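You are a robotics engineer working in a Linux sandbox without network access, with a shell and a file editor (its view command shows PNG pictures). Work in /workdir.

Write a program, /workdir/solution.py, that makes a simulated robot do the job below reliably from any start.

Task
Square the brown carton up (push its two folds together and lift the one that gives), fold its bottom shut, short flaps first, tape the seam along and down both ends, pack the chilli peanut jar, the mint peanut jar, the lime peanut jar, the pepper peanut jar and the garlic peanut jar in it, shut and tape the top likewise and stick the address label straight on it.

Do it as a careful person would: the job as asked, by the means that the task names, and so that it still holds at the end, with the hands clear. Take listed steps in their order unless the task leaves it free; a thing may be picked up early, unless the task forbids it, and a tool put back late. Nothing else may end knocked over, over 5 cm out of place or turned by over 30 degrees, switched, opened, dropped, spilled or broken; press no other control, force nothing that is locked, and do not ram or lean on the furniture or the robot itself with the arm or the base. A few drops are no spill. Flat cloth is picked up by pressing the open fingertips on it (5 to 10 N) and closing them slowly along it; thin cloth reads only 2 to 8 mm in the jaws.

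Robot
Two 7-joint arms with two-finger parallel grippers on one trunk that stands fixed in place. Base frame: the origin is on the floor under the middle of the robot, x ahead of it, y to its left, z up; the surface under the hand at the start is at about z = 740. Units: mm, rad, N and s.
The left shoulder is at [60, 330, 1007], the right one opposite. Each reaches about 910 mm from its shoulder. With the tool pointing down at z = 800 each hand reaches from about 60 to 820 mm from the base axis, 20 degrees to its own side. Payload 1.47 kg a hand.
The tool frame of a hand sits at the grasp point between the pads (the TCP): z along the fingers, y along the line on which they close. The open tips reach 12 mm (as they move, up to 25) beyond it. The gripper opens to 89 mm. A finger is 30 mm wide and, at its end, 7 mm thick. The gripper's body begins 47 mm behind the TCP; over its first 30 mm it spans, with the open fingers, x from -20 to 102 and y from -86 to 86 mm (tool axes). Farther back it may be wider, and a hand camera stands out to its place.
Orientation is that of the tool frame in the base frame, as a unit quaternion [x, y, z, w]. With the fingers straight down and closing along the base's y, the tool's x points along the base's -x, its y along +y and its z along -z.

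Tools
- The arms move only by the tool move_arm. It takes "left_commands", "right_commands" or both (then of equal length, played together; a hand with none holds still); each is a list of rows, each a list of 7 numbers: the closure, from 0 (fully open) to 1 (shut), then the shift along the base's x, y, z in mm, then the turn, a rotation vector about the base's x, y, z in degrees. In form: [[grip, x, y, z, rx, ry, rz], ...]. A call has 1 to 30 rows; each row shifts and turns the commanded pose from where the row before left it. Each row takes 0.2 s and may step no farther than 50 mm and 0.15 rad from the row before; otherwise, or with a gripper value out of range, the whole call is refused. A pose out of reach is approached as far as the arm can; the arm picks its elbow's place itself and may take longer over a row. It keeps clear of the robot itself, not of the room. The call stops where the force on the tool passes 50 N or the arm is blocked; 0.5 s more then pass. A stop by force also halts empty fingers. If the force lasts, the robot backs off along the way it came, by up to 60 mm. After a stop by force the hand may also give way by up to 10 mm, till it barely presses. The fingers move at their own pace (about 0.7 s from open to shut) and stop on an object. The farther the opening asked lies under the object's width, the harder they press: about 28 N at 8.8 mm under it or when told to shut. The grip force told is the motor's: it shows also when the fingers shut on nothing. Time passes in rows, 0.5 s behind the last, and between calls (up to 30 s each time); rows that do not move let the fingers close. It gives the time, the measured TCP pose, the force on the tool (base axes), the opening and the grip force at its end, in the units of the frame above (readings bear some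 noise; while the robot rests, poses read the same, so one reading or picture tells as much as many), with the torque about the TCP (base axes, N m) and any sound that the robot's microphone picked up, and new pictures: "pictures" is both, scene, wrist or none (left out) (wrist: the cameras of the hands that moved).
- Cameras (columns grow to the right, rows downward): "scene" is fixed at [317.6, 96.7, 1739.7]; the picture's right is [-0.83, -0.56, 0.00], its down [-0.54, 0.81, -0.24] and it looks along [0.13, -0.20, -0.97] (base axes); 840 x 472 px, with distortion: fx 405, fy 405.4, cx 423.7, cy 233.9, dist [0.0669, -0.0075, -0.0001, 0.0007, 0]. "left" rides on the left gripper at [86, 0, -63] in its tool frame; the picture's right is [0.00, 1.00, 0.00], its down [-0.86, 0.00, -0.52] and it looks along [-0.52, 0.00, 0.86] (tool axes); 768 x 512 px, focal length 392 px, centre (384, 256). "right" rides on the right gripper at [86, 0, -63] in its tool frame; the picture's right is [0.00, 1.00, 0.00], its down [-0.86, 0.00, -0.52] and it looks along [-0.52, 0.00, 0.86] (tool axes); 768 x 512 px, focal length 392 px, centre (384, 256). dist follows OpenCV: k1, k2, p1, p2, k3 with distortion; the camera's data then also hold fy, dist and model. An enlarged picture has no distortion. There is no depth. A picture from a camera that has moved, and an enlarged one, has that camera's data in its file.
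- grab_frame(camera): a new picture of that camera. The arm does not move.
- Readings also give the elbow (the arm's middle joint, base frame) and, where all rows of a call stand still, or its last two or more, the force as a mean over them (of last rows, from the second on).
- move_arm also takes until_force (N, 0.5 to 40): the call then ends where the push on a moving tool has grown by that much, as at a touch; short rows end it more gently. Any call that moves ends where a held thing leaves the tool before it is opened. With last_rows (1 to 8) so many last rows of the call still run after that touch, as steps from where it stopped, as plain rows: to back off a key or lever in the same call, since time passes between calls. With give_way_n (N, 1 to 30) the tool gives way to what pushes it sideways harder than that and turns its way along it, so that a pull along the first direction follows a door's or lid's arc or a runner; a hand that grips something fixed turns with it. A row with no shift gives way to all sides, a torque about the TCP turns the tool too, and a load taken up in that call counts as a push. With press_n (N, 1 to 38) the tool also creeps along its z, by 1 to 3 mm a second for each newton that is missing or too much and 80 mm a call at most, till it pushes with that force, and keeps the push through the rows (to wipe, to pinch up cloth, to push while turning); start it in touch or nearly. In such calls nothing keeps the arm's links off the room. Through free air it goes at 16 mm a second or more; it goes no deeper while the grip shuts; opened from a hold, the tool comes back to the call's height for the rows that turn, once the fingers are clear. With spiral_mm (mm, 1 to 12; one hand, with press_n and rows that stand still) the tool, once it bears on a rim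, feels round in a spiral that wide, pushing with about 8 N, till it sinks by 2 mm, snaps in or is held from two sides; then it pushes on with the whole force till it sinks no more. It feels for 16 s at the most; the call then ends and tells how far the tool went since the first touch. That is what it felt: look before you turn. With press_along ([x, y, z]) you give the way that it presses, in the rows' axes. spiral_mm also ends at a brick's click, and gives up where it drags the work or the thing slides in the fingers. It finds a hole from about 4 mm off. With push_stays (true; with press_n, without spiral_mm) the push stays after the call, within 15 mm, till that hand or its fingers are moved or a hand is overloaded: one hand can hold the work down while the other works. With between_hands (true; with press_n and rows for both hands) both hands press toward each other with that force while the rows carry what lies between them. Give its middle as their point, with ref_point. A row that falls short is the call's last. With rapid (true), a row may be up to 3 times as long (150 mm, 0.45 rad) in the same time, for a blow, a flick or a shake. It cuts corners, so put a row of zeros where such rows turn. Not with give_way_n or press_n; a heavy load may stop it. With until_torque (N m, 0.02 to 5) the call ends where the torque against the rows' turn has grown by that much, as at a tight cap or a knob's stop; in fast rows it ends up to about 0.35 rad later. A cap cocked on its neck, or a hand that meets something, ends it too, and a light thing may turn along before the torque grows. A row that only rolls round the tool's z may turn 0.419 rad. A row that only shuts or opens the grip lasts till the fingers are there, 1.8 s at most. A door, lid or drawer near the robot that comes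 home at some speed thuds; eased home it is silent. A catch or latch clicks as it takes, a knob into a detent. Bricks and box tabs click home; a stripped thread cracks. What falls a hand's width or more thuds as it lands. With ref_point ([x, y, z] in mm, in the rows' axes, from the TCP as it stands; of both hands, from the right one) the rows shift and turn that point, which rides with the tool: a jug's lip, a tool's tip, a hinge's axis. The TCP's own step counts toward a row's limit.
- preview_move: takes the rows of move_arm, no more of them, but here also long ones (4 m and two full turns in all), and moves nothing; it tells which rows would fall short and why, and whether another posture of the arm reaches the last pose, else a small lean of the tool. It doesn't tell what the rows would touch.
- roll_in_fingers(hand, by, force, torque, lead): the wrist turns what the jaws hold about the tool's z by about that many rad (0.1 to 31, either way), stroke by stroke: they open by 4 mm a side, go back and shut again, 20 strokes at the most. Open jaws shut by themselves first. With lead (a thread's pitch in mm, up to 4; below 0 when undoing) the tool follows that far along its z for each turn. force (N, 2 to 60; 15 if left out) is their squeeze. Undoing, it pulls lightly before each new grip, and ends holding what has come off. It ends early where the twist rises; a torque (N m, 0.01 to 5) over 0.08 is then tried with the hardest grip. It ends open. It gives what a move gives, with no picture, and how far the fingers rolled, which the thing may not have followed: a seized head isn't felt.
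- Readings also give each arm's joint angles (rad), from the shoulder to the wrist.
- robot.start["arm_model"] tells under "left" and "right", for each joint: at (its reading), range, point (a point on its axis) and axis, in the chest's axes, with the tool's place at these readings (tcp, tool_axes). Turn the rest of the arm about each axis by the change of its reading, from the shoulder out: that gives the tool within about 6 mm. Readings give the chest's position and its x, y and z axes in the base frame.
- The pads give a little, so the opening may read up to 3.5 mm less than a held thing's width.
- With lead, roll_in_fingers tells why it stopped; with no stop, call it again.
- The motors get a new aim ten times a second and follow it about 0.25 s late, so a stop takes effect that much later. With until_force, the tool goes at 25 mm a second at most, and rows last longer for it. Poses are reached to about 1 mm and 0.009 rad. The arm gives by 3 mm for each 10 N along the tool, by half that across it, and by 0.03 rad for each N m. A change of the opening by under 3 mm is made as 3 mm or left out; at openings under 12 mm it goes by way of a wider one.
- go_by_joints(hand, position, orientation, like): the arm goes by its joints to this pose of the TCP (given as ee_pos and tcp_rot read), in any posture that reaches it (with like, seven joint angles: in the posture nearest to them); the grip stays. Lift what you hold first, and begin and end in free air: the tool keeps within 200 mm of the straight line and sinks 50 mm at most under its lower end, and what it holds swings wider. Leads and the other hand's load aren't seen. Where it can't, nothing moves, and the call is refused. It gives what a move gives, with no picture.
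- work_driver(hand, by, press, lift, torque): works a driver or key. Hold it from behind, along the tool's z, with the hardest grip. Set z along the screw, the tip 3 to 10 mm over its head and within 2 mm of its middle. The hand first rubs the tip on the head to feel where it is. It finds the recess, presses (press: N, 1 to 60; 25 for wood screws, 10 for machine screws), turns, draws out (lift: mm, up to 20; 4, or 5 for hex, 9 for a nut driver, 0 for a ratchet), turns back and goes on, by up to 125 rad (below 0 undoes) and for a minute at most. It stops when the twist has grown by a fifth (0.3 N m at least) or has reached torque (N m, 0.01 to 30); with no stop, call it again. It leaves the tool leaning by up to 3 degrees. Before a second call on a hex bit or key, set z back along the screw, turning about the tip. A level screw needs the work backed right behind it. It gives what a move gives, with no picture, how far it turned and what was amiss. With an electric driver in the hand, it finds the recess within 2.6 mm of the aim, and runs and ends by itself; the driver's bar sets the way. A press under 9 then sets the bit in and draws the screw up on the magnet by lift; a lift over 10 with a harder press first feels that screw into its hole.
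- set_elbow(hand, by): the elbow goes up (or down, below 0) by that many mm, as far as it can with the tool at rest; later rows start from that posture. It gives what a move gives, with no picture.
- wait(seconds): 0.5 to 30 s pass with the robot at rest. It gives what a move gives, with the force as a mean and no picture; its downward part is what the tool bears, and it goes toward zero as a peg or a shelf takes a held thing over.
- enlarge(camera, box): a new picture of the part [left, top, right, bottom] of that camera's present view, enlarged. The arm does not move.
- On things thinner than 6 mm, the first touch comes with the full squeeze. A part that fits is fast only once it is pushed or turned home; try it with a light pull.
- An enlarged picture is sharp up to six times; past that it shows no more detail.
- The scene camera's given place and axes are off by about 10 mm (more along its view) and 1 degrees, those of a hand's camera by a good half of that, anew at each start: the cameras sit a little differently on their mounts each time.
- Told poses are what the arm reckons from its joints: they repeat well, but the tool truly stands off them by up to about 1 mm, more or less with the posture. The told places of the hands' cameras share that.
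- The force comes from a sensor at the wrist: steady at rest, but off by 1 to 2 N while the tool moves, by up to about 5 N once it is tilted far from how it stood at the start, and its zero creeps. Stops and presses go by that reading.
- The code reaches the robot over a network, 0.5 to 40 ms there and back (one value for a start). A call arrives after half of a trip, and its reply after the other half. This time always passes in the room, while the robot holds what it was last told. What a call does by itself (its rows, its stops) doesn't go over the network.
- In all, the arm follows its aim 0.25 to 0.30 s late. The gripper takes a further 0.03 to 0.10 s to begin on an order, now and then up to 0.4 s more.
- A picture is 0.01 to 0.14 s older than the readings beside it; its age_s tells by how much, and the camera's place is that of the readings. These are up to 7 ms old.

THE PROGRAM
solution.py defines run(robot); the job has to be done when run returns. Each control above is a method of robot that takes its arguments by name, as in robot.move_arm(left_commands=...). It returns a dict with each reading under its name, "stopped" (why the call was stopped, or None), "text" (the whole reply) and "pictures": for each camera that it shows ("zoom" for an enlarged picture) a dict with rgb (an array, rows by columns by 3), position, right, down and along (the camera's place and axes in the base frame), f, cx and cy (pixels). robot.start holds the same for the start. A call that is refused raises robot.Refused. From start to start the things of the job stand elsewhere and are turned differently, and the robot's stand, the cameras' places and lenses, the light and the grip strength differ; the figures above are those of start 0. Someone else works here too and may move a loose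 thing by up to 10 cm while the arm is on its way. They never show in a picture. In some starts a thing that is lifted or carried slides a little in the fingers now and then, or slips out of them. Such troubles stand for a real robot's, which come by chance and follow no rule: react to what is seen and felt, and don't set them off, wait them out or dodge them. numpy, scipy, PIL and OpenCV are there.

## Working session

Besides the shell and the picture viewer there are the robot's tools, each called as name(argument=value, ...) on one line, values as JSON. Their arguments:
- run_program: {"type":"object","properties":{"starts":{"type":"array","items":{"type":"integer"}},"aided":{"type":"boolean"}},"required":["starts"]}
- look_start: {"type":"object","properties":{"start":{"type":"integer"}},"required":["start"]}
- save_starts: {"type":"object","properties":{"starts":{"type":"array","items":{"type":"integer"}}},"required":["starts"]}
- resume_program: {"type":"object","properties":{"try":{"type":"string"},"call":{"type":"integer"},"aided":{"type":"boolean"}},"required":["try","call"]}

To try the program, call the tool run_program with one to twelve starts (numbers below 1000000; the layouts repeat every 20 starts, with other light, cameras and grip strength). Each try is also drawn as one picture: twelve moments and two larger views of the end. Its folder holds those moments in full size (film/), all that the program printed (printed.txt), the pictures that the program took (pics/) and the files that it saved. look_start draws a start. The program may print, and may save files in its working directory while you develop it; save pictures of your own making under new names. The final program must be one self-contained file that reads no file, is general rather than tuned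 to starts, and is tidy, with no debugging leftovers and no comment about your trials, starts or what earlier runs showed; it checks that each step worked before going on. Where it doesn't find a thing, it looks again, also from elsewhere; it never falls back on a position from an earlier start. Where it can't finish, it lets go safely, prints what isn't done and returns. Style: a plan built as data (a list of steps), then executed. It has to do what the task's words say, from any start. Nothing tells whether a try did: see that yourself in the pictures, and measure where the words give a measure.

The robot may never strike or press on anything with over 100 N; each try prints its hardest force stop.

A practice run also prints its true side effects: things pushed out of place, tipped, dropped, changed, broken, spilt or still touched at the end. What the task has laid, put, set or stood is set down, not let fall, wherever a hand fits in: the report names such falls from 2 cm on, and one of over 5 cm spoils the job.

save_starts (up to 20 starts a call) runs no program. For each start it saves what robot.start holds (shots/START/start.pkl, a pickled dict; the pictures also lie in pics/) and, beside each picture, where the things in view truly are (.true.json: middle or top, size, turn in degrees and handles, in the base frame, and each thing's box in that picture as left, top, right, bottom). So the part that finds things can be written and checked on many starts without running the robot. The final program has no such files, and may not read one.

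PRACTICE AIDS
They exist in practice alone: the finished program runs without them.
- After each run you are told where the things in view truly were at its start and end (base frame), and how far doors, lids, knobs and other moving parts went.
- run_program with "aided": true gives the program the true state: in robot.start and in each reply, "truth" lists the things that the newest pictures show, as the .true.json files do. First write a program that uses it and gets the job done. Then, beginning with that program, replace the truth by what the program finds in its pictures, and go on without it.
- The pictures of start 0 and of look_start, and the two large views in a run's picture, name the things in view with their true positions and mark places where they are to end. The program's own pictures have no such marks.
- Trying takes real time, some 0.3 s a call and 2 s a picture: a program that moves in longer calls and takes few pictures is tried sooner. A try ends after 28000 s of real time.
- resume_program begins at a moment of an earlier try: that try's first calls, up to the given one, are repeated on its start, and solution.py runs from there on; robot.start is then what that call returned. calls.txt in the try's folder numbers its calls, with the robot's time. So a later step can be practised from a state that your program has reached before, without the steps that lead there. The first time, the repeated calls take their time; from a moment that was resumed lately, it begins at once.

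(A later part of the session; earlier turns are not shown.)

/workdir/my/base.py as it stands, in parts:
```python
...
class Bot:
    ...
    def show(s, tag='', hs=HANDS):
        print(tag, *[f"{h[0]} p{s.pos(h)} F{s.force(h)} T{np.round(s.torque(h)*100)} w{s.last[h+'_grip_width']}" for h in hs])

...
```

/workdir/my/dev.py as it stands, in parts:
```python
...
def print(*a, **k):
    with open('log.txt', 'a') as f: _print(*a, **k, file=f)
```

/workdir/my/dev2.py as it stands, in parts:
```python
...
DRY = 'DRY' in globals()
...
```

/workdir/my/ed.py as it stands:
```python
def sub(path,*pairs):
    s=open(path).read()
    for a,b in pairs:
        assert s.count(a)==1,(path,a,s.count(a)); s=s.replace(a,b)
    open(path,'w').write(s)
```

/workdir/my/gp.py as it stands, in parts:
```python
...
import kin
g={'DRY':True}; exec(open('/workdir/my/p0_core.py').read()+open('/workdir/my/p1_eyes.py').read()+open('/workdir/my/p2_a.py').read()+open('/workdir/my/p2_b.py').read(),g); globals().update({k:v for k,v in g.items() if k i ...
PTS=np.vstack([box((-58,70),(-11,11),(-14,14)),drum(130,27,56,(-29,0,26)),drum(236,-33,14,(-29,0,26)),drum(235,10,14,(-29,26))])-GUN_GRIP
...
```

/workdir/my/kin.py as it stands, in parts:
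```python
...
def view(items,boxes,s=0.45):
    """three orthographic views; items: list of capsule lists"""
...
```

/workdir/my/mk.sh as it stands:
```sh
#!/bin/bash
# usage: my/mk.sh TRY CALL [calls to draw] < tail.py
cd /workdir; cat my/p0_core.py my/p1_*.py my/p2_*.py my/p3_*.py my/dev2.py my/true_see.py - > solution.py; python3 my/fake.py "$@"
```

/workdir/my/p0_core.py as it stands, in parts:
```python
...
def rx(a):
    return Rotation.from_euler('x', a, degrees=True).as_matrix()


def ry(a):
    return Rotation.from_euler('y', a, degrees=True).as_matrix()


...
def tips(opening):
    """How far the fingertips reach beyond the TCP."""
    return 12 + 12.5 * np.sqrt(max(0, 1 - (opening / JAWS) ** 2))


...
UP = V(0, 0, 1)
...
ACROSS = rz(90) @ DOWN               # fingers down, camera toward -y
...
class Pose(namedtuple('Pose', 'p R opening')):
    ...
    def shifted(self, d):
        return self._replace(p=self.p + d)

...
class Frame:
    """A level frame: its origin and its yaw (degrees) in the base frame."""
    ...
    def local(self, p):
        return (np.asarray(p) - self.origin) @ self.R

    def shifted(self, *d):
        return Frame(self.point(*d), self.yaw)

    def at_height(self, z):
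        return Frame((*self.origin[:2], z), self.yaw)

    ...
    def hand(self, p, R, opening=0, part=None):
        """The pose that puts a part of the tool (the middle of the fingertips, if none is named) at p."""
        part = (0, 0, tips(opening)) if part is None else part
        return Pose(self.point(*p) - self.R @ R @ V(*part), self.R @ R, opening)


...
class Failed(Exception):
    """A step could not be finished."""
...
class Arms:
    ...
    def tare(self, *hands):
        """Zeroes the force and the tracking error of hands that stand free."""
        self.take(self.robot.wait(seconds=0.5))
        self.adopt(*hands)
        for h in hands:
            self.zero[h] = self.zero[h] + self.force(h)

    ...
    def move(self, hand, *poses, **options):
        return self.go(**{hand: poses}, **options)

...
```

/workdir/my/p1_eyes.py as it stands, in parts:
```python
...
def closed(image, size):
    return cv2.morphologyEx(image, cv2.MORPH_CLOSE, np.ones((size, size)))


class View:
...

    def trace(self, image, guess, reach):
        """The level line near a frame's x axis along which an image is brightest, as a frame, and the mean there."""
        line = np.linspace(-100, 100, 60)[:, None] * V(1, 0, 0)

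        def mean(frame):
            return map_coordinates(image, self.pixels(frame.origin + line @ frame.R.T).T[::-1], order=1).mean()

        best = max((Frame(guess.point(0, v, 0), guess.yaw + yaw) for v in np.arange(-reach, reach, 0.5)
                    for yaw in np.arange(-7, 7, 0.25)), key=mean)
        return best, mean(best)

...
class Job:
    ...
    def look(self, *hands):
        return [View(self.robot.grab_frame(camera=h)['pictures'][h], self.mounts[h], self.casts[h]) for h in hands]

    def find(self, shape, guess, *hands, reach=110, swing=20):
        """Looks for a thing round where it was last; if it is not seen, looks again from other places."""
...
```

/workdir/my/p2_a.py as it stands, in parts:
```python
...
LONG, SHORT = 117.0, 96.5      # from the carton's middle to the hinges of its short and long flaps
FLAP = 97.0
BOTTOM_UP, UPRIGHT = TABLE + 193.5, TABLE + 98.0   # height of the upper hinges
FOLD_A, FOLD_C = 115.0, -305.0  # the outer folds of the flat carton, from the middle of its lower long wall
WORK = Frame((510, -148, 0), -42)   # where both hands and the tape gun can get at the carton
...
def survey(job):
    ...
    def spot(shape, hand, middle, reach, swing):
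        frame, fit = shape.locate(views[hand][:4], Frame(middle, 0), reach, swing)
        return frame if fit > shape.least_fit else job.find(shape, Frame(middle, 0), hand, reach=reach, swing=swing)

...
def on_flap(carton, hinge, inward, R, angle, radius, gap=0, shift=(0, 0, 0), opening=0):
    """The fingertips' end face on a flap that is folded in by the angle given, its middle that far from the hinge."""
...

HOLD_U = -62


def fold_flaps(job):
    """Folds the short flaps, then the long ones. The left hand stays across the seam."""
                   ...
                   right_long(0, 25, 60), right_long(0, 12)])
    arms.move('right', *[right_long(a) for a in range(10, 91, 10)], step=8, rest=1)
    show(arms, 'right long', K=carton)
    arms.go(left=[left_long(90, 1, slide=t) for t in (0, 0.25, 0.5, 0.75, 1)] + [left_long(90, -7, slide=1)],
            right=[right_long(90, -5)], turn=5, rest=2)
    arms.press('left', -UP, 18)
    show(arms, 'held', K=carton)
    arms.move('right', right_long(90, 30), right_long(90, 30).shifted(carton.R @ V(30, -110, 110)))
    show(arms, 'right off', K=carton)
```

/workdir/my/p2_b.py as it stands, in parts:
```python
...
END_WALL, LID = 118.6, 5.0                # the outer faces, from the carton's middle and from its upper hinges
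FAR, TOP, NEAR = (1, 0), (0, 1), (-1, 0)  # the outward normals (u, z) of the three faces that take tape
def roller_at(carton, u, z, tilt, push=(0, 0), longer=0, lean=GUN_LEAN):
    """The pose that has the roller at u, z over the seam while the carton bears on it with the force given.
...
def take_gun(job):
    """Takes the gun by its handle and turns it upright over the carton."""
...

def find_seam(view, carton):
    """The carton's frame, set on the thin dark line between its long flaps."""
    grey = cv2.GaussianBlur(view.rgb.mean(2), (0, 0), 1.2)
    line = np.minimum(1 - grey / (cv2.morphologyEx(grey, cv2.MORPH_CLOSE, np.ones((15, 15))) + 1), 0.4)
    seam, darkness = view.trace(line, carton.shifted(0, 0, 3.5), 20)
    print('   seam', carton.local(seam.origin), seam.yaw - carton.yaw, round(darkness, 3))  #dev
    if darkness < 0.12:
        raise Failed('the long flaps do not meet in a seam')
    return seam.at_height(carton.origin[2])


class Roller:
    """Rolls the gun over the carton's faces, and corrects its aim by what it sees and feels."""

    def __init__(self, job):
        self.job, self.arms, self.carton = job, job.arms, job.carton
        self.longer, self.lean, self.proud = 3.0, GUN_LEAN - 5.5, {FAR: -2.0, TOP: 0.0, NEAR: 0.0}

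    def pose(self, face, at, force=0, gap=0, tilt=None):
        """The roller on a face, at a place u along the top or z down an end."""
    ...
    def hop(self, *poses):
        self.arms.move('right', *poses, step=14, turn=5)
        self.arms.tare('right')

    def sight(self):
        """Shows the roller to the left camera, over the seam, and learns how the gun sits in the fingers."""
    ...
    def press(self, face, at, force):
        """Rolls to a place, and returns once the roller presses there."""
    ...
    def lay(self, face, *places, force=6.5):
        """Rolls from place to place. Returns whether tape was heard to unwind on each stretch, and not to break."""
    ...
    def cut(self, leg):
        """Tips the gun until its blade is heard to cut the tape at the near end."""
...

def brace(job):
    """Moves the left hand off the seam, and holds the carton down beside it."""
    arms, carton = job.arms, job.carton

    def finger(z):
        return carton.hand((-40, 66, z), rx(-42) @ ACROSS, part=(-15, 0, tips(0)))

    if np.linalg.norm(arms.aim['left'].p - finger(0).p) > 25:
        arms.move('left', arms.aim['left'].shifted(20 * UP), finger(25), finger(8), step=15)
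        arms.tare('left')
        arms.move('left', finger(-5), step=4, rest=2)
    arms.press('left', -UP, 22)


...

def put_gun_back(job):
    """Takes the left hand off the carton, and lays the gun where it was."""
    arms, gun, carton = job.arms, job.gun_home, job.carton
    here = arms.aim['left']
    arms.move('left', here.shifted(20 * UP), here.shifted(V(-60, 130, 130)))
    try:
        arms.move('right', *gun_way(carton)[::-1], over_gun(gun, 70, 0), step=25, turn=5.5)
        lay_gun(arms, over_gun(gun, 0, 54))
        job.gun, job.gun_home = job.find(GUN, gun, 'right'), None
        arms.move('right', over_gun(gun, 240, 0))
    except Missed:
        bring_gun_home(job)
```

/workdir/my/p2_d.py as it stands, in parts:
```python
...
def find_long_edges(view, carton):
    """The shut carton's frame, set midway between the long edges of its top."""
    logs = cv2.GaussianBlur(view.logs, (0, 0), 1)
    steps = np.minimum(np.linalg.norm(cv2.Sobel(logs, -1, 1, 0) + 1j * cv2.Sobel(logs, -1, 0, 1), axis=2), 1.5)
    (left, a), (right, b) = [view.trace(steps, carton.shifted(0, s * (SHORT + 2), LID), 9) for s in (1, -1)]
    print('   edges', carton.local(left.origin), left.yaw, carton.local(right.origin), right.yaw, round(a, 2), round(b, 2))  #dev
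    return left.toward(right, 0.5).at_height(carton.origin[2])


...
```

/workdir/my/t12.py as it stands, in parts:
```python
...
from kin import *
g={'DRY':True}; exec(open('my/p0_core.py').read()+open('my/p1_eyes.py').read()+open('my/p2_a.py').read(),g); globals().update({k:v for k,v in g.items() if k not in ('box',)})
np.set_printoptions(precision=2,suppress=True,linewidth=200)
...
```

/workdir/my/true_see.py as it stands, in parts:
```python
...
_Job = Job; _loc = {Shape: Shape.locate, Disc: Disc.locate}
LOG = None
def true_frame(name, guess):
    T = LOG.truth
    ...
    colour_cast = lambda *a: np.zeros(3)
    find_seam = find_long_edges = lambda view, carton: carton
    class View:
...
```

```bash
cd /workdir && cat > my/margins.py <<'E'
import glob,re,sys,numpy as np,collections
D=collections.defaultdict(list)
for pat in sys.argv[1:]:
  for d in sorted(glob.glob('runs/%s_start*'%pat)):
    try: L=open(d+'/log.txt').read().splitlines()
    except: continue
    step=0; tag=d[5:].replace('start','')
    for l in L:
        m=re.match(r'== (\d+) ',l)
        if m: step=int(m.group(1))+1; continue
        m=re.match(r'\s+seam \[(.*?)\] (\S+) (\S+)',l)
        if m:
            D['seam v',step].append((float(m.group(1).split()[1]),tag)); D['seam yaw',step].append((float(m.group(2)),tag)); D['seam dark',step].append((float(m.group(3)),tag))
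        m=re.match(r'\[\d+\] see (.*?) \[.*?\] \S+ fit (\S+) moved (\d+)(?: err \[(.*?)\] (\S+))?',l)
        if m:
            s=step if not m.group(1).endswith('jar') else (0 if step==0 else 11)
            D['fit '+m.group(1),s].append((float(m.group(2)),tag))
            if m.group(4) and float(m.group(2))>0.25 and not m.group(1).endswith('jar'):
                e=np.array(m.group(4).split(),float); D['err '+m.group(1),s].append((np.hypot(*e[:2]),tag)); D['eyaw '+m.group(1),s].append((float(m.group(5)),tag))
        m=re.match(r'\s+roller (\S+) aside (\S+) longer (\S+)',l)
        if m:
            for k,n in enumerate(('roller fit','aside','longer')): D[n,step].append((float(m.group(k+1)),tag))
for k in sorted(D,key=lambda k:(k[1],k[0])):
    v=sorted(D[k]); x=np.array([a for a,_ in v])
    if k[0].endswith('jar') and k[1]==11: continue
    print('%2d %-22s n=%3d  min %.2f(%s) p10 %.2f med %.2f p90 %.2f max %.2f(%s)'%(k[1],k[0],len(v),*v[0],*np.percentile(x,[10,50,90]),*v[-1]))
E
python3 my/margins.py 079 084
```

```text
 0 err address label      n= 22  min 0.10(084_33) p10 0.23 med 0.94 p90 1.60 max 1.80(079_26)
 0 err flat carton        n= 22  min 0.14(079_19) p10 0.30 med 0.81 p90 1.42 max 2.38(084_33)
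 0 err tape gun           n= 22  min 0.22(084_33) p10 0.42 med 1.18 p90 1.71 max 2.34(079_31)
 0 eyaw address label     n= 22  min -0.60(079_25) p10 -0.59 med -0.10 p90 0.39 max 0.50(084_23)
 0 eyaw flat carton       n= 22  min -0.20(079_25) p10 -0.08 med 0.25 p90 0.60 max 0.70(084_19)
 0 eyaw tape gun          n= 22  min -0.30(084_44) p10 -0.10 med 0.20 p90 0.49 max 0.90(079_34)
 0 fit address label      n= 22  min 0.59(079_31) p10 0.63 med 0.72 p90 0.95 max 0.98(084_44)
 0 fit chilli jar         n= 22  min 0.86(079_23) p10 0.87 med 0.88 p90 0.88 max 0.89(079_25)
 0 fit flat carton        n= 22  min 0.97(079_19) p10 0.98 med 0.98 p90 0.99 max 0.99(084_33)
 0 fit garlic jar         n= 22  min 0.75(084_19) p10 0.78 med 0.81 p90 0.83 max 0.83(084_40)
 0 fit lime jar           n= 22  min 0.83(084_19) p10 0.86 med 0.88 p90 0.89 max 0.90(084_21)
 0 fit mint jar           n= 22  min 0.79(079_28) p10 0.82 med 0.84 p90 0.84 max 0.86(084_33)
 0 fit pepper jar         n= 22  min 0.77(079_19) p10 0.77 med 0.80 p90 0.83 max 0.83(084_21)
 0 fit tape gun           n= 22  min 0.46(079_26) p10 0.69 med 0.80 p90 0.85 max 0.89(079_29)
 1 err flat carton        n= 22  min 1.86(079_26) p10 2.20 med 2.53 p90 3.38 max 4.10(084_40)
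 1 eyaw flat carton       n= 22  min -2.10(079_28) p10 -2.00 med -1.40 p90 0.60 max 0.60(084_33)
 1 fit flat carton        n= 22  min 0.73(079_19) p10 0.75 med 0.78 p90 0.82 max 0.82(084_21)
 3 err carton             n= 41  min 0.14(079_22) p10 0.32 med 0.98 p90 2.41 max 5.68(079_26)
 3 eyaw carton            n= 41  min -2.20(084_19) p10 -0.70 med 0.20 p90 0.80 max 1.00(084_47)
 3 fit carton             n= 41  min 0.43(079_34) p10 0.45 med 0.47 p90 0.49 max 0.51(084_25)
 5 err tape gun           n= 24  min 1.03(079_29) p10 1.47 med 2.41 p90 4.08 max 4.83(079_41)
 5 eyaw tape gun          n= 24  min -0.80(079_26) p10 -0.57 med -0.25 p90 0.27 max 0.60(079_34)
 5 fit tape gun           n= 28  min -1.00(079_23) p10 -0.99 med 0.91 p90 0.93 max 0.95(079_16)
 6 aside                  n= 57  min -4.30(079_41) p10 -3.24 med 1.30 p90 6.08 max 15.90(084_19)
 6 fit roller             n= 57  min 0.57(084_19) p10 0.90 med 0.97 p90 0.98 max 0.99(084_21)
 6 longer                 n= 57  min -3.40(084_25) p10 -1.54 med 0.90 p90 3.40 max 6.60(079_41)
 6 roller fit             n= 57  min 0.57(084_19) p10 0.90 med 0.97 p90 0.98 max 0.99(084_21)
 6 seam dark              n= 38  min 0.33(079_16) p10 0.34 med 0.36 p90 0.37 max 0.38(084_47)
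 6 seam v                 n= 38  min -8.00(079_26) p10 -4.00 med 0.00 p90 2.00 max 2.00(084_47)
 6 seam yaw               n= 38  min -6.00(084_21) p10 -3.75 med -0.38 p90 1.00 max 1.50(084_33)
 7 err tape gun           n= 19  min 1.10(079_41) p10 1.61 med 2.64 p90 4.40 max 5.22(084_49)
 7 eyaw tape gun          n= 19  min -1.00(079_16) p10 -0.62 med -0.10 p90 0.46 max 0.80(084_31)
 7 fit tape gun           n= 19  min 0.88(084_19) p10 0.89 med 0.91 p90 0.94 max 0.95(079_16)
 8 err address label      n= 18  min 0.22(084_49) p10 0.30 med 0.87 p90 2.13 max 3.41(079_26)
 8 err carton             n= 51  min 4.43(079_29) p10 4.88 med 5.65 p90 15.22 max 16.60(084_33)
 8 eyaw address label     n= 18  min -0.40(079_22) p10 -0.33 med 0.05 p90 0.53 max 0.70(079_29)
 8 eyaw carton            n= 51  min -1.60(084_19) p10 -1.40 med -0.90 p90 -0.40 max 0.50(084_33)
 8 fit address label      n= 36  min -0.97(084_33) p10 -0.93 med 0.22 p90 0.96 max 0.98(084_31)
 8 fit carton             n= 51  min 0.75(084_19) p10 0.78 med 0.83 p90 0.85 max 0.87(079_22)
 9 err carton             n= 38  min 0.40(084_23) p10 0.69 med 1.96 p90 3.33 max 3.63(079_22)
 9 eyaw carton            n= 38  min -1.30(084_33) p10 -0.83 med -0.10 p90 1.06 max 2.40(084_31)
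 9 fit carton             n= 38  min 0.78(079_28) p10 0.78 med 0.80 p90 0.82 max 0.82(084_49)
11 err carton             n= 19  min 2.10(084_25) p10 2.25 med 3.98 p90 5.58 max 6.23(079_16)
11 eyaw carton            n= 19  min 0.10(084_33) p10 0.20 med 0.90 p90 1.52 max 2.30(084_23)
11 fit carton             n= 19  min 0.89(079_22) p10 0.91 med 0.92 p90 0.94 max 0.94(084_25)
12 err carton             n= 19  min 0.50(079_29) p10 1.01 med 1.75 p90 2.46 max 2.64(079_24)
12 eyaw carton            n= 19  min -0.10(079_41) p10 0.00 med 0.60 p90 1.48 max 1.80(079_25)
12 fit carton             n= 19  min 0.48(079_24) p10 0.49 med 0.54 p90 0.58 max 0.58(084_31)
13 err carton             n= 19  min 0.30(084_25) p10 1.13 med 2.42 p90 3.45 max 5.22(079_28)
13 eyaw carton            n= 19  min -0.50(079_22) p10 -0.10 med 0.20 p90 0.74 max 1.60(084_23)
13 fit carton             n= 19  min 0.84(079_28) p10 0.85 med 0.87 p90 0.90 max 0.94(079_22)
14 err carton             n= 19  min 1.08(084_47) p10 1.81 med 2.56 p90 3.71 max 5.08(084_40)
14 eyaw carton            n= 19  min -0.30(079_22) p10 -0.20 med 0.30 p90 0.60 max 0.70(079_25)
14 fit carton             n= 19  min 0.90(079_28) p10 0.91 med 0.93 p90 0.93 max 0.94(084_31)
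15 err carton             n= 19  min 0.36(084_31) p10 0.75 med 1.72 p90 3.05 max 3.89(084_40)
15 eyaw carton            n= 19  min 1.40(079_26) p10 1.66 med 2.00 p90 2.34 max 2.60(084_21)
15 fit carton             n= 19  min 0.78(084_33) p10 0.80 med 0.83 p90 0.85 max 0.85(084_40)
16 err carton             n= 38  min 0.57(084_23) p10 1.14 med 2.75 p90 3.73 max 4.01(084_40)
16 eyaw carton            n= 38  min -1.10(079_22) p10 -1.00 med -0.50 p90 -0.01 max 1.70(084_23)
16 fit carton             n= 38  min 0.56(084_23) p10 0.58 med 0.60 p90 0.62 max 0.62(084_49)
18 err tape gun           n= 19  min 1.13(079_16) p10 1.49 med 2.62 p90 4.07 max 5.02(079_26)
18 eyaw tape gun          n= 19  min -0.80(079_16) p10 -0.52 med 0.00 p90 0.42 max 0.80(084_31)
18 fit tape gun           n= 19  min 0.88(079_41) p10 0.88 med 0.91 p90 0.93 max 0.95(079_29)
20 err tape gun           n= 18  min 1.73(079_22) p10 1.90 med 2.86 p90 4.01 max 4.72(084_49)
20 eyaw tape gun          n= 18  min -1.00(079_26) p10 -0.66 med -0.15 p90 0.33 max 0.60(084_31)
20 fit tape gun           n= 18  min 0.88(084_19) p10 0.89 med 0.91 p90 0.95 max 0.95(079_41)
22 err address label      n= 18  min 6.40(084_31) p10 6.65 med 7.63 p90 8.82 max 10.41(084_33)
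22 err carton             n= 18  min 1.04(079_28) p10 1.10 med 2.07 p90 3.01 max 4.65(084_33)
22 eyaw address label     n= 18  min -0.20(084_49) p10 -0.10 med 0.30 p90 0.73 max 0.90(084_19)
22 eyaw carton            n= 18  min 0.50(084_25) p10 1.00 med 1.55 p90 1.93 max 2.00(084_47)
22 fit address label      n= 18  min 0.82(079_24) p10 0.84 med 0.92 p90 0.94 max 0.96(084_40)
22 fit carton             n= 18  min 0.87(084_19) p10 0.88 med 0.90 p90 0.92 max 0.93(084_21)
23 err address label      n= 18  min 0.00(084_49) p10 0.13 med 0.86 p90 1.80 max 2.11(079_41)
23 eyaw address label     n= 18  min -0.50(079_41) p10 -0.23 med 0.00 p90 0.40 max 0.50(079_34)
23 fit address label      n= 18  min 0.58(079_24) p10 0.88 med 0.92 p90 0.95 max 0.97(084_21)
```

```bash
cd /workdir && cat my/sv.py; ls runs/084_start21/pics | grep png | tr '\n' ' '; grep "^==" runs/084_start21/log.txt | cut -c1-70
```

```text
exec(open('/workdir/my/vis.py').read())
run=glob.glob(f'/workdir/runs/{sys.argv[1]}*')[0]; ims=[]
for n in sys.argv[4:]:
    for f in sorted(glob.glob(f'{run}/see_{n}*.pkl')):
        d=load(f); ims+=[both(d,k) for k in range(min(2,len(d['views'])))]
sheet(ims,int(sys.argv[2]),int(sys.argv[3]))
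000_left.png 000_right.png 000_scene.png 003_left.png 003_right.png 004_left.png 004_right.png 006_left.png 006_right.png 007_left.png 007_right.png 008_left.png 008_right.png 017_left.png 018_right.png 019_left.png 088_left.png 089_right.png 096_left.png 097_right.png 120_right.png 130_left.png 133_left.png 137_left.png 172_left.png 180_right.png 187_left.png 188_right.png 205_left.png 206_right.png 222_left.png 223_right.png 230_left.png 231_right.png 237_left.png 238_left.png 245_left.png 254_left.png 258_left.png 259_left.png 265_left.png 274_left.png 278_left.png 279_left.png 286_left.png 294_left.png 298_left.png 299_left.png 306_left.png 314_left.png 318_left.png 319_left.png 326_left.png 334_left.png 339_left.png 340_right.png 347_left.png 348_right.png 368_right.png 377_left.png 380_left.png 383_left.png 416_left.png 423_right.png 430_right.png 437_right.png 440_right.png 441_right.png 444_right.png 445_right.png 469_right.png 470_right.png == 0 find the things 7 t 14 [0.35, 0.38, 0.01, 1.31, 0.02, 1.37, -0.34
== 1 open the flat carton 46 t 93 [0.46, 0.33, 0.2, 1.5, -0.09, 1.34, 
== 2 stand it bottom up 64 t 129 [-0.1, 0.25, 0.45, 1.69, 0.92, 1.24, 
== 3 square the carton for shutting its bottom 77 t 147 [0.13, 0.27, 0
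== 4 fold its bottom shut 92 t 186 [0.32, 0.25, 0.55, 1.87, -0.22, 0.8
== 5 take the tape gun 102 t 208 [0.32, 0.25, 0.55, 1.87, -0.22, 0.8, 
== 6 tape its bottom 141 t 283 [0.09, 0.83, 0.65, 1.11, 0.25, 1.49, -1
== 7 put the tape gun back 149 t 308 [-0.28, 0.37, 0.72, 1.45, 0.43, 1
== 8 turn it over 181 t 367 [-0.2, -0.24, 0.81, 2.23, -2.14, -0.27, -0
== 9 draw it near the jars 194 t 386 [-0.01, 0.26, 0.77, 1.69, 0.16, 1
== 10 make room for packing 195 t 388 [-0.01, 0.26, 0.77, 1.69, 0.16, 
== 11 pack the chilli peanut jar 215 t 423 [0.58, 0.5, 0.39, 1.36, -0.
== 12 pack the mint peanut jar 234 t 454 [0.5, 0.28, 0.44, 1.63, -0.12
== 13 pack the lime peanut jar 253 t 487 [0.54, 0.4, 0.44, 1.38, -0.22
== 14 pack the pepper peanut jar 272 t 518 [0.65, 0.58, 0.42, 1.19, -0
== 15 pack the garlic peanut jar 291 t 549 [0.66, 0.59, 0.41, 1.12, -0
== 16 square the carton for shutting its top 304 t 567 [0.11, 0.25, 0.
== 17 fold its top shut 319 t 607 [0.51, 0.35, 0.34, 2.0, -0.23, 0.55,
== 5 take the tape gun 329 t 631 [0.51, 0.35, 0.34, 2.0, -0.23, 0.55, 
== 19 tape its top 368 t 703 [0.07, 0.82, 0.57, 1.38, 0.33, 1.23, -1.9
== 7 put the tape gun back 376 t 726 [-0.24, 0.3, 0.59, 1.76, 0.5, 1.4
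== 21 peel the address label off its feeder 388 t 745 [0.58, 0.54, 0.1
== 22 stick it on the carton 405 t 770 [0.69, 0.26, 0.45, 2.6, 0.54, -
== 23 rub it down 420 t 798 [-0.09, -0.05, 0.37, 2.44, -1.37, -0.37, 2
```

```bash
cd /workdir && cat > my/m.py <<'E'
import sys,cv2,numpy as np
cols,w=int(sys.argv[1]),int(sys.argv[2]); ims=[]
for f in sys.argv[3:]:
    im=cv2.imread(f); im=cv2.resize(im,(w,w*2//3),interpolation=cv2.INTER_AREA); cv2.putText(im,f.replace('runs/','').replace('pics/','')[:-4],(4,14),0,0.45,(0,255,255),1); ims.append(im)
while len(ims)%cols: ims.append(ims[0]*0)
cv2.imwrite('my/a.png',np.vstack([np.hstack(ims[i:i+cols]) for i in range(0,len(ims),cols)]))
E
p=runs/084_start21/pics; python3 my/m.py 3 560 $p/130_left.png $p/172_left.png $p/187_left.png $p/188_right.png $p/205_left.png $p/206_right.png $p/377_left.png $p/416_left.png $p/440_right.png
```

```text
(no output)
```

View /workdir/my/a.png

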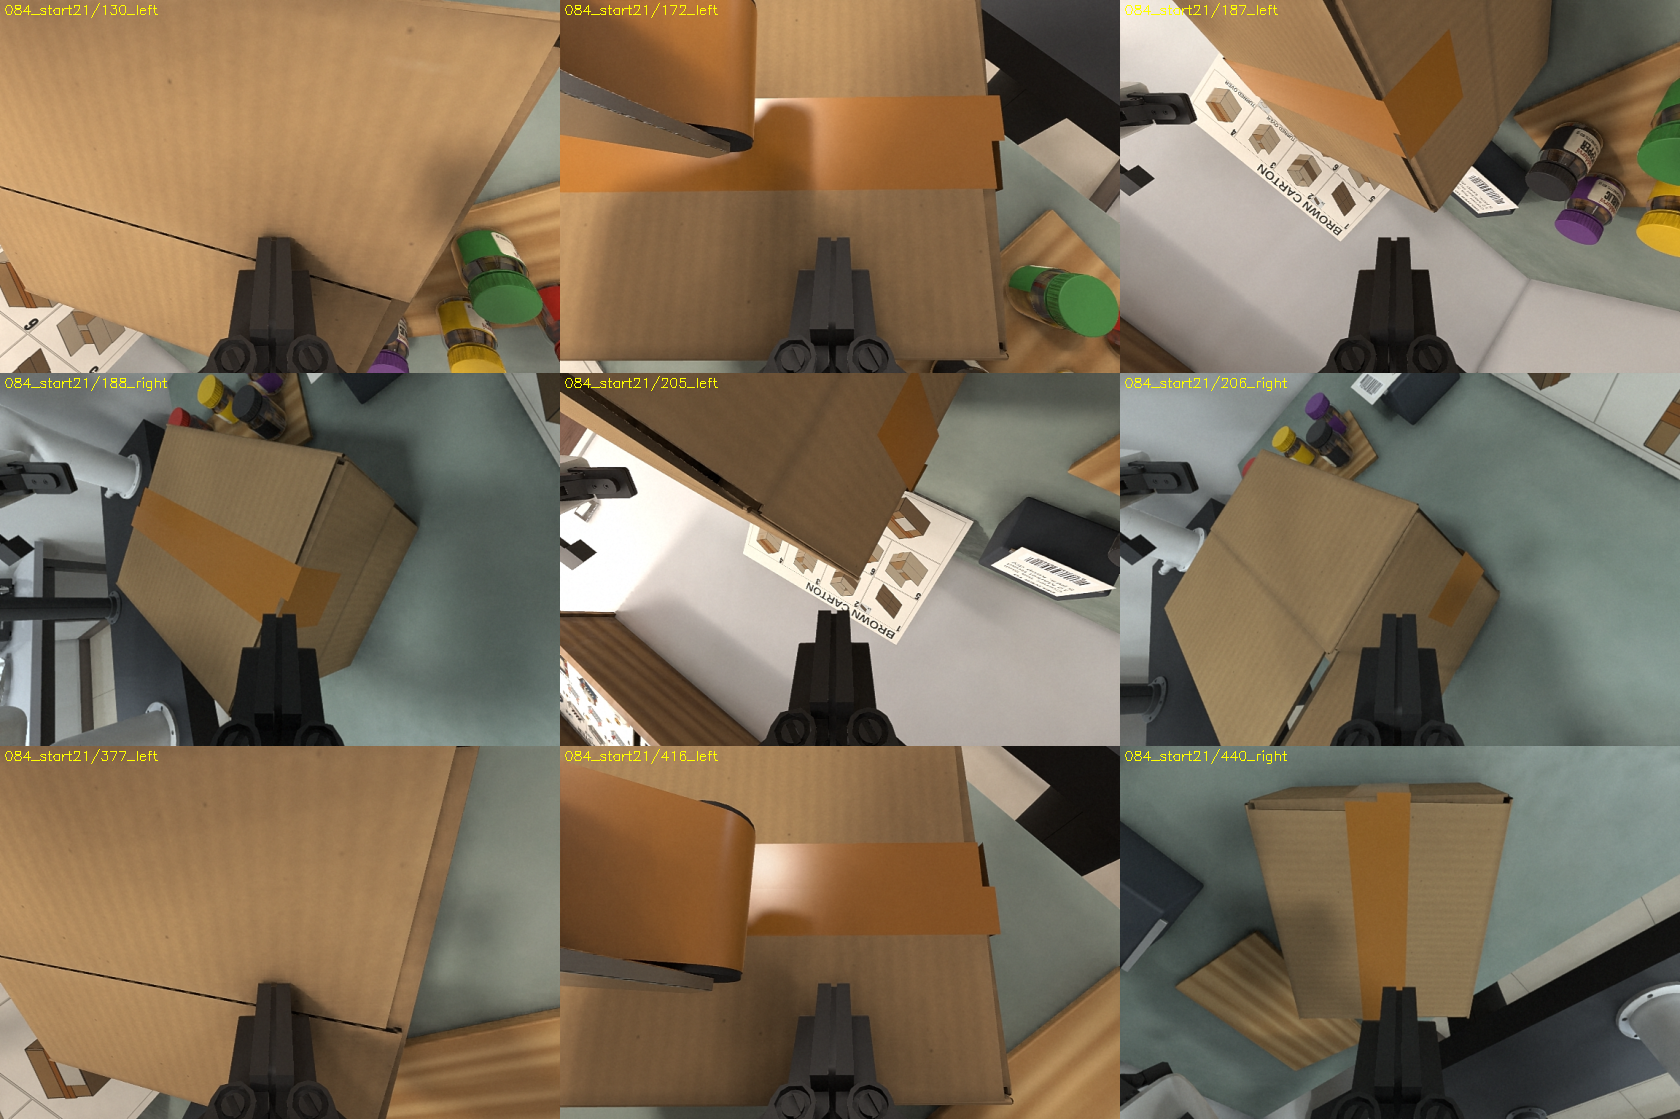

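```bash
cd /workdir && cat my/ed.py my/res.sh && python3 - <<'E'
exec(open('/workdir/my/ed.py').read())
sub('my/p1_eyes.py',
("def trace(self, image, guess, reach):","def trace(self, image, guess, reach, swing):"),
("for yaw in np.arange(-7, 7, 0.25))","for yaw in np.arange(-swing, swing, 0.25))"))
sub('my/p2_d.py',("carton.shifted(0, s * (SHORT + 2), LID), 9)","carton.shifted(0, s * (SHORT + 2), LID), 9, 7)"))
s=open('my/p2_b.py').read()
a=s.index('def find_seam'); b=s.index('class Roller')
s=s[:a]+s[b:]
a=s.index('def brace'); b=s.index('def put_gun_back')
s=s[:a]+'''def across_seam(carton, gap):
    return on_flap(carton, (HOLD_U, SHORT, 3), (0, -1, 0), ry(-15) @ ACROSS, 90, SHORT, gap)


def beside_seam(carton, gap):
    return carton.hand((-40, 66, LID + gap), rx(-42) @ ACROSS, part=(-15, 0, tips(0)))


def hold_down(job, finger):
    """Holds the shut carton down with the left hand; finger(carton, gap) is its pose at a gap over the flaps."""
    arms, carton = job.arms, job.carton
    if np.linalg.norm(arms.aim['left'].p - finger(carton, 0).p) > 40:
        arms.move('left', arms.aim['left'].shifted(20 * UP), finger(carton, 20), finger(carton, 3), step=15)
        arms.tare('left')
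        arms.move('left', finger(carton, -10), step=4, rest=2)
    arms.press('left', -UP, 22)


def tape_seam(job, leg):
    """Runs one strip up the far end, along the seam and down the near end, and cuts it off."""
    if not job.arms.holds['right']:
        take_gun(job)
    roller = Roller(job)
    pose, edge = roller.pose, END_WALL - 12
    for _ in range(3):
        hold_down(job, across_seam)
        roller.sight()
        roller.hop(pose(TOP, 60, gap=30, tilt=-20), pose(TOP, END_WALL + 26, gap=25, tilt=-30),
                   pose(FAR, -leg - 6, gap=12))
        roller.press(FAR, -leg - 6, 6)
        whole = roller.lay(FAR, -25, -3, force=6)
        roller.hop(pose(FAR, -3, gap=5), pose(FAR, LID + 22, tilt=-30), pose(TOP, edge, gap=8))
        roller.press(TOP, edge, 4.5)
        whole &= roller.lay(TOP, 80, 45)
        if not whole:
            continue
        hold_down(job, beside_seam)
        whole &= roller.lay(TOP, 0, -45, -78, -edge)
        roller.hop(pose(TOP, -edge, gap=6), pose(TOP, -END_WALL - 18, gap=3, tilt=50), pose(NEAR, -4, gap=9))
        roller.press(NEAR, -4, 6.5)
        whole &= roller.lay(NEAR, -leg)
        whole &= roller.cut(leg)
        roller.hop(roller_at(job.carton, -170, 50, 25))
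        bare = find_seam(*job.look('left'), job.carton, 4, 1.5) and not DRY
        roller.hop(roller_at(job.carton, 0, 60, 0))
        if FORCE_RETRY and _ == 0: continue  #dev
        if whole and not bare:
            return
    raise Failed('the tape does not lie in one piece along the seam')


'''+s[b:]
open('my/p2_b.py','w').write(s)
sub('my/p2_a.py',
('''HOLD_U = -62


''','''def find_seam(view, carton, reach, swing):
    """The carton's frame, set on the thin dark line between its long flaps; None if no such line shows."""
    grey = cv2.GaussianBlur(view.rgb.mean(2), (0, 0), 1.2)
    seam, darkness = view.trace(np.minimum(1 - grey / (closed(grey, 15) + 1), 0.4), carton.shifted(0, 0, 3.5), reach, swing)
    print('   seam', carton.local(seam.origin), seam.yaw - carton.yaw, round(darkness, 3))  #dev
    return seam.at_height(carton.origin[2]) if darkness > 0.12 else None


'''),
("FLAP = 97.0\n","FLAP = 97.0\nHOLD_U = -62.0                 # where along the seam the left hand holds the flaps down\n"),
('''    show(arms, 'right off', K=carton)
''','''    show(arms, 'right off', K=carton)
    arms.press('left', -UP, 22)
    seam = find_seam(*job.look('left'), carton, 20, 12)
    if not seam:
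        raise Failed('the long flaps do not meet in a seam')
    job.carton = seam
'''),
("job.find(shape, Frame(middle, 0), hand, reach=reach, swing=swing)","job.find(shape, Frame(middle, 0), hand, reach=2 * reach, swing=2 * swing)"))
sub('my/true_see.py',("find_seam = find_long_edges = lambda view, carton: carton","find_seam = find_long_edges = lambda view, carton, *a: carton"),("LOG = None\n","LOG = None; FORCE_RETRY = False\n"))
E
my/mk.sh 15 0 </dev/null | grep -v "link 8" | tail -8; tail -12 my/true_see.py
```

```text
def sub(path,*pairs):
    s=open(path).read()
    for a,b in pairs:
        assert s.count(a)==1,(path,a,s.count(a)); s=s.replace(a,b)
    open(path,'w').write(s)
#!/bin/bash
# usage: my/res.sh RUN JOBN FIRST LAST [CALL] : builds solution.py that resumes from the dumped state, at PLAN[FIRST..LAST]
cd /workdir; d=$(ls -d runs/$1* | head -1); n=${5:-$2}
printf 'def run(robot):\n    resume(robot, %s, %s, %s)\n' "$(cat $d/job_$2.txt)" $3 $4 | my/mk.sh $(basename $d) $n
call 322: pair 6.0 links (8, 8) row 8
call 323: pair 23.0 links (8, 8) row 0
call 383: right self 12.55 row 12
call 384: right self 4.56 row 5
call 385: right self 6.38 row 0
call 386: right self 13.88 row 2
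call 400 swing left: sink -23
dry ok 447 calls 717 s {'left': array([-0. , -0. ,  0.4,  2.6, -0.9, -0.4,  2.2]), 'right': array([ 0.2, -0. ,  0.1,  2. , -0. ,  1.2,  1. ])}
    except Exception as e:
        print('FAILED', step.goal, '|', e); show(job.arms); joints(job.arms)
        if not DRY:
            for c in ('left', 'right', 'scene'): job.robot.grab_frame(camera=c)
            job.robot.carton()
        raise
    print('==', PLAN.index(step), step.goal, job.robot.n, 't', round(job.arms.reply['time']), *[np.round(job.arms.reply[h + '_joint angles'], 2).tolist() for h in HANDS]); dump(job)
def resume(robot, state, first, last=99):
    job = Job(robot, state=state)
    try:
        for step in PLAN[first:last + 1]: perform(job, step)
    except (Failed, robot.Refused): pass
```

```bash
cd /workdir && my/res.sh 084_start21 77 4 7 | grep -v "link 8" | tail -5; echo "FORCE_RETRY = True" >> solution.py; tail -2 solution.py | cut -c1-100
```

```text
    resume(robot, {'mounts': {'left': [1.625874661369514, -5.180860128582646, 0.36910416653302847, -
FORCE_RETRY = TrueTraceback (most recent call last):
  File "/workdir/my/fake.py", line 68, in <module>
    f=Fake(state(sys.argv[1],int(sys.argv[2]))); g['FAKE']=f; g['run'](f); pickle.dump(f.rec,open('/tmp/dry/rows.pkl','wb')); print(*[l for l in open('log.txt') if l.startswith(('FAIL',))],sep='',end=''); print('dry ok',f.n,'calls',round(f.t),'s',{h:np.round(f.q[h],2) for h in H})
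  File "/workdir/my/fake.py", line 15, in __init__
    s.start=dict(st,text=''); s.q={h:np.array(st[h+'_joint angles']) for h in H}
                                              ~~^^^^^^^^^^^^^^^^^^^
KeyError: 'left_joint angles'
```

resume_program(try="084_start21", call=77, aided=true)

```text
start 21: the program ran to its end; ended at 310 s after 85 calls; force stops 1, the hardest at 61 N; side effects: carton front bottom is still touched; tape gun is still touched; picture: runs/085_start21/film.png
truly, at the start (base frame, mm): brown carton middle [506.0, -117.0, 742.0], turned -86.0 degrees; chilli peanut jar middle [387.0, 189.0, 788.0], turned -108.0 degrees; brown carton inside top [462.0, -119.0, 838.0], turned -86.0 degrees; mint peanut jar middle [418.0, 91.0, 788.0], turned -99.0 degrees; lime peanut jar middle [478.0, 175.0, 788.0], turned -90.0 degrees; pepper peanut jar middle [509.0, 77.0, 788.0], turned -108.0 degrees; garlic peanut jar middle [569.0, 161.0, 788.0], turned -99.0 degrees; address label middle [690.0, 71.0, 815.0], turned -91.0 degrees; jar board middle [471.0, 129.0, 745.0], turned -99.0 degrees; brown carton left bottom flap middle [410.0, -103.0, 749.0], turned to 0.0 degrees (shut 90.0, open 0.0); brown carton front bottom flap middle [408.0, -123.0, 742.0], turned to 0.0 degrees (shut 90.0, open 0.0); brown carton left wall middle [505.0, -97.0, 749.0], turned to 2.0 degrees (shut 90.0, open 0.0); brown carton left top flap middle [600.0, -90.0, 749.0], turned to 0.0 degrees (shut 90.0, open 0.0); brown carton back bottom flap middle [420.0, -312.0, 752.0], turned to 0.0 degrees (shut 90.0, open 0.0); brown carton back wall middle [519.0, -306.0, 752.0], turned to 178.0 degrees (shut 90.0, open 0.0); brown carton front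 top flap middle [605.0, -110.0, 742.0], turned to 0.0 degrees (shut 90.0, open 0.0)
truly, at the end (base frame, mm): brown carton middle [583.0, -84.0, 886.0], turned 134.0 degrees; chilli peanut jar middle [387.0, 189.0, 788.0], turned -108.0 degrees; brown carton inside top [514.0, -152.0, 931.0], turned 134.0 degrees; mint peanut jar middle [418.0, 91.0, 788.0], turned -99.0 degrees; lime peanut jar middle [478.0, 175.0, 788.0], turned -90.0 degrees; pepper peanut jar middle [538.0, 85.0, 788.0], turned -106.0 degrees; garlic peanut jar middle [569.0, 161.0, 788.0], turned -99.0 degrees; address label middle [690.0, 71.0, 815.0], turned -91.0 degrees; brown carton front bottom flap middle [548.0, -118.0, 937.0], turned to 90.2 degrees (shut 90.0, open 0.0); red tape gun middle [453.0, -69.0, 1136.0], turned 6.0 degrees; brown carton right bottom flap middle [462.0, -102.0, 933.0], turned to 90.0 degrees (shut 90.0, open 0.0); brown carton back bottom flap middle [474.0, -182.0, 937.0], turned to 90.2 degrees (shut 90.0, open 0.0); brown carton left bottom flap middle [560.0, -198.0, 933.0], turned to 90.0 degrees (shut 90.0, open 0.0); brown carton right wall middle [429.0, -67.0, 886.0], turned to 88.0 degrees (shut 90.0, open 0.0); brown carton left wall middle [593.0, -233.0, 886.0], turned to 88.0 degrees (shut 90.0, open 0.0); brown carton back wall middle [440.0, -215.0, 886.0], turned to 92.0 degrees (shut 90.0, open 0.0)
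truly, parts that move: brown carton left bottom flap turns from 90 (shut) to 0 (open) degrees: 0 at the start, -0.3 to 90 on the way, 90 at the end; brown carton front bottom flap turns from 90 (shut) to 0 (open) degrees: 0 at the start, -3.8 to 90.3 on the way, 90.2 at the end; brown carton left wall turns from 90 (shut) to 0 (open) degrees: 2 at the start, 2 to 128.3 on the way, 88 at the end; brown carton left top flap turns from 90 (shut) to 0 (open) degrees: 0 at the start, 0 to 0.1 on the way, 0.1 at the end; brown carton back bottom flap turns from 90 (shut) to 0 (open) degrees: 0 at the start, -3.6 to 90.3 on the way, 90.2 at the end; brown carton back wall turns from 90 (shut) to 0 (open) degrees: 178 at the start, 51.7 to 178 on the way, 92 at the end; brown carton front top flap turns from 90 (shut) to 0 (open) degrees: 0 at the start, 0 to 1.6 on the way, 1.4 at the end; brown carton right bottom flap turns from 90 (shut) to 0 (open) degrees: -0 at the start, -0 to 90 on the way, 90 at the end
```

```bash
cd /workdir && cut -c1-200 runs/085_start21/log.txt | sed -n '5,200p'; tail -12 runs/085_start21/calls.txt | cut -c1-200; ls runs/085_start21/pics/*.png | tail -8
```

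```text
[11] right long l p[-70.2  51.3  33.4] F[-0.7  3.9  9.9] w0.0 r p[ 50.8 -43.1  37.9] F[ 1.2 -2.9  4.5] w0.0
[15] held l p[-68.5  -1.   28.8] F[-6.8  1.7 16.6] w0.0 r p[ 50.7 -41.9  33.1] F[ 1.3 -0.9  4.7] w0.0
[16] right off l p[-68.5  -1.4  28.8] F[-6.9  1.  16.7] w0.0 r p[  79.3 -152.4  173.6] F[ 0.2  0.2 -0.1] w0.0
   seam [-0.  -2.5  3.5] -4.0 0.34
== 4 fold its bottom shut 18 t 188 [0.35, 0.24, 0.53, 1.87, -0.22, 0.79, -1.32] [-0.0, -0.33, -0.17, 2.05, 0.41, 1.35, 2.01]
[22] see tape gun [ 381.3 -545.6  769. ] -6.5 fit 0.89 moved 3 err [-3.7  0.   0. ] -0.5 1.6s
[26] gun r p[ 426.1 -550.3  839.3] F[-0.1  0.  -4.2] w22.0
== 5 take the tape gun 28 t 212 [0.35, 0.24, 0.53, 1.87, -0.22, 0.79, -1.32] [-0.16, 0.38, -0.25, 1.4, 1.19, 1.42, -1.1]
[31] see roller [ 522.4 -134.3  968.5] -45.7 fit 0.77 moved 21  0.1s
   roller 0.77 aside 26.3 longer 3.6
[34] see roller [ 513.8 -156.3  968.5] -45.7 fit 0.98 moved 4  0.1s
   roller 0.98 aside -4.7 longer -2.4
[37] see roller [ 510.  -152.4  968.5] -45.7 fit 0.97 moved 2  0.1s
   roller 0.97 aside -0.5 longer 0.8
[40] at -56 felt 6.8 longer 5.0 [-2.  0.  0.] [ 6.8 -0.1  0.7] 22.0 left [-7.7  0.1 19.3]
   [41 move_arm] heard: rip
[41] at -25 felt 5.9 longer 5.0 [-1.  0.  0.] [ 5.9  0.1 -0.4] 22.0 left [-7.4  0.1 19.3]
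   [42 move_arm] heard: rip
[42] at -3 felt 6.1 longer 5.0 [-1.1  0.   0. ] [ 6.1  0.3 -0.4] 22.0 left [-7.8  0.2 19.6]
   [45 move_arm] heard: rip
[45] at 107 felt 5.9 longer 5.0 [-1.  0.  0.] [ 0.  -0.3  5.9] 22.0 left [-6.6  0.3 18.5]
[46] at 80 felt 7.5 longer 5.7 [-1.  0.  0.] [ 0.6 -0.   7.5] 22.0 left [-6.7  0.4 18.7]
   [47 move_arm] heard: rip
[47] at 45 felt 7.3 longer 6.2 [-1.  0.  0.] [0.8 0.1 7.3] 22.0 left [-6.9  0.  19. ]
[50] see roller [ 516.1 -153.5  968.5] -45.7 fit 0.99 moved 4  0.2s
   roller 0.99 aside -0.9 longer -2.2
   [51 move_arm] heard: snap
[53] at -56 felt 6.0 longer 4.5 [-1.  0.  0.] [6.  0.2 0.4] 22.0 left [-6.9  0.3 19.2]
   [54 move_arm] heard: rip
[54] at -25 felt 5.7 longer 4.5 [-1.  0.  0.] [ 5.7 -0.3 -0.6] 22.0 left [-7.1 -0.  19.2]
   [55 move_arm] heard: rip
[55] at -3 felt 6.3 longer 4.5 [-1.4  0.   0. ] [ 6.3 -0.4 -0.4] 22.0 left [-7.   0.3 19.4]
   [58 move_arm] heard: rip
[58] at 107 felt 6.8 longer 4.5 [-1.  0.  0.] [0.7 0.5 6.8] 22.0 left [-6.1  0.2 18.8]
   [59 move_arm] heard: rip
[59] at 80 felt 7.5 longer 5.6 [-1.  0.  0.] [ 0.9 -0.   7.5] 22.0 left [-6.3  0.1 18.7]
   [60 move_arm] heard: rip
[60] at 45 felt 7.2 longer 6.2 [-1.  0.  0.] [ 0.7 -0.2  7.2] 22.0 left [-6.1  0.1 18.6]
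   [66 move_arm] heard: rip, rip
[66] at 0 felt 7.3 longer 6.5 [-1.  0.  0.] [1.1 0.1 7.3] 22.0 left [-8.2  0.8 21.3]
   [67 move_arm] heard: rip, rip
[67] at -45 felt 6.9 longer 6.9 [-1.  0.  0.] [ 0.7 -0.   6.9] 22.0 left [-8.   0.6 21. ]
   [68 move_arm] heard: rip, rip
[68] at -78 felt 7.0 longer 7.1 [-1.  0.  0.] [ 0.3 -0.4  7. ] 22.0 left [-7.9  0.8 21.2]
   [69 move_arm] heard: rip
[69] at -107 felt 5.8 longer 7.4 [-1.  0.  0.] [-0.   0.   5.8] 22.0 left [-7.9  0.6 21.1]
[72] at -4 felt 3.6 longer 7.0 [-1.  0.  0.] [-3.6  0.1  0.7] 22.0 left [-5.5  0.4 20.3]
   [73 move_arm] heard: rip
[73] at -4 felt 4.8 longer 7.0 [-1.   0.  -1.4] [-4.8  0.1  0.6] 22.0 left [-5.1  0.2 20.3]
   [74 move_arm] heard: rip
[74] at -50 felt 5.2 longer 7.0 [-1.   0.  -2.3] [-5.2  0.2  0.6] 22.0 left [-4.9  0.2 20.3]
[76] cut 47 r p[-245.4    0.5  113. ] F[-4.6  0.2 -0.1] w22.0
   [77 move_arm] heard: snap
[77] cut 44 r p[-236.3    0.4  118.3] F[-5.2  0.8  0.5] w22.0
   seam [-0.  -2.   3.5] 1.0 0.012
   [82 move_arm] stopped in row 11 (left hand): the force on the tool passed its limit at 61 N (the readings are from after the stop)
FAILED tape its bottom | stopped in row 11 (left hand): the force on the tool passed its limit at 61 N (the readings are from after the stop); the commanded pose is now the measured one
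[82]  l p[536.7 -70.5 966.6] F[ 5.5 -1.5  3.2] w0.0 r p[ 423.7  -61.7 1185.5] F[-5.5  2.7  0.9] w22.0
   q [0.14, 0.89, 0.6, 1.0, 0.27, 1.59, -1.71] [0.44, -0.7, 0.17, 2.5, 0.54, 0.37, -0.71]
   [85] carton [583, -84, 886] yaw 134 tilt 90 in [514, -152, 931]  Bb=90 Fb=90 Lb=90 Rb=90 Bw=92 Lw=88 Rw=88
151 295.2 s move_arm
152 298.4 s move_arm
153 300.3 s move_arm
154 301.7 s move_arm
155 303.4 s move_arm
156 306.0 s move_arm
157 307.0 s wait
158 307.0 s grab_frame
159 309.7 s move_arm
160 309.7 s grab_frame
161 309.7 s grab_frame
162 309.7 s grab_frame
runs/085_start21/pics/135_left.png
runs/085_start21/pics/138_left.png
runs/085_start21/pics/142_left.png
runs/085_start21/pics/157_left.png
runs/085_start21/pics/191_left.png
runs/085_start21/pics/194_left.png
runs/085_start21/pics/195_right.png
runs/085_start21/pics/196_scene.png
```

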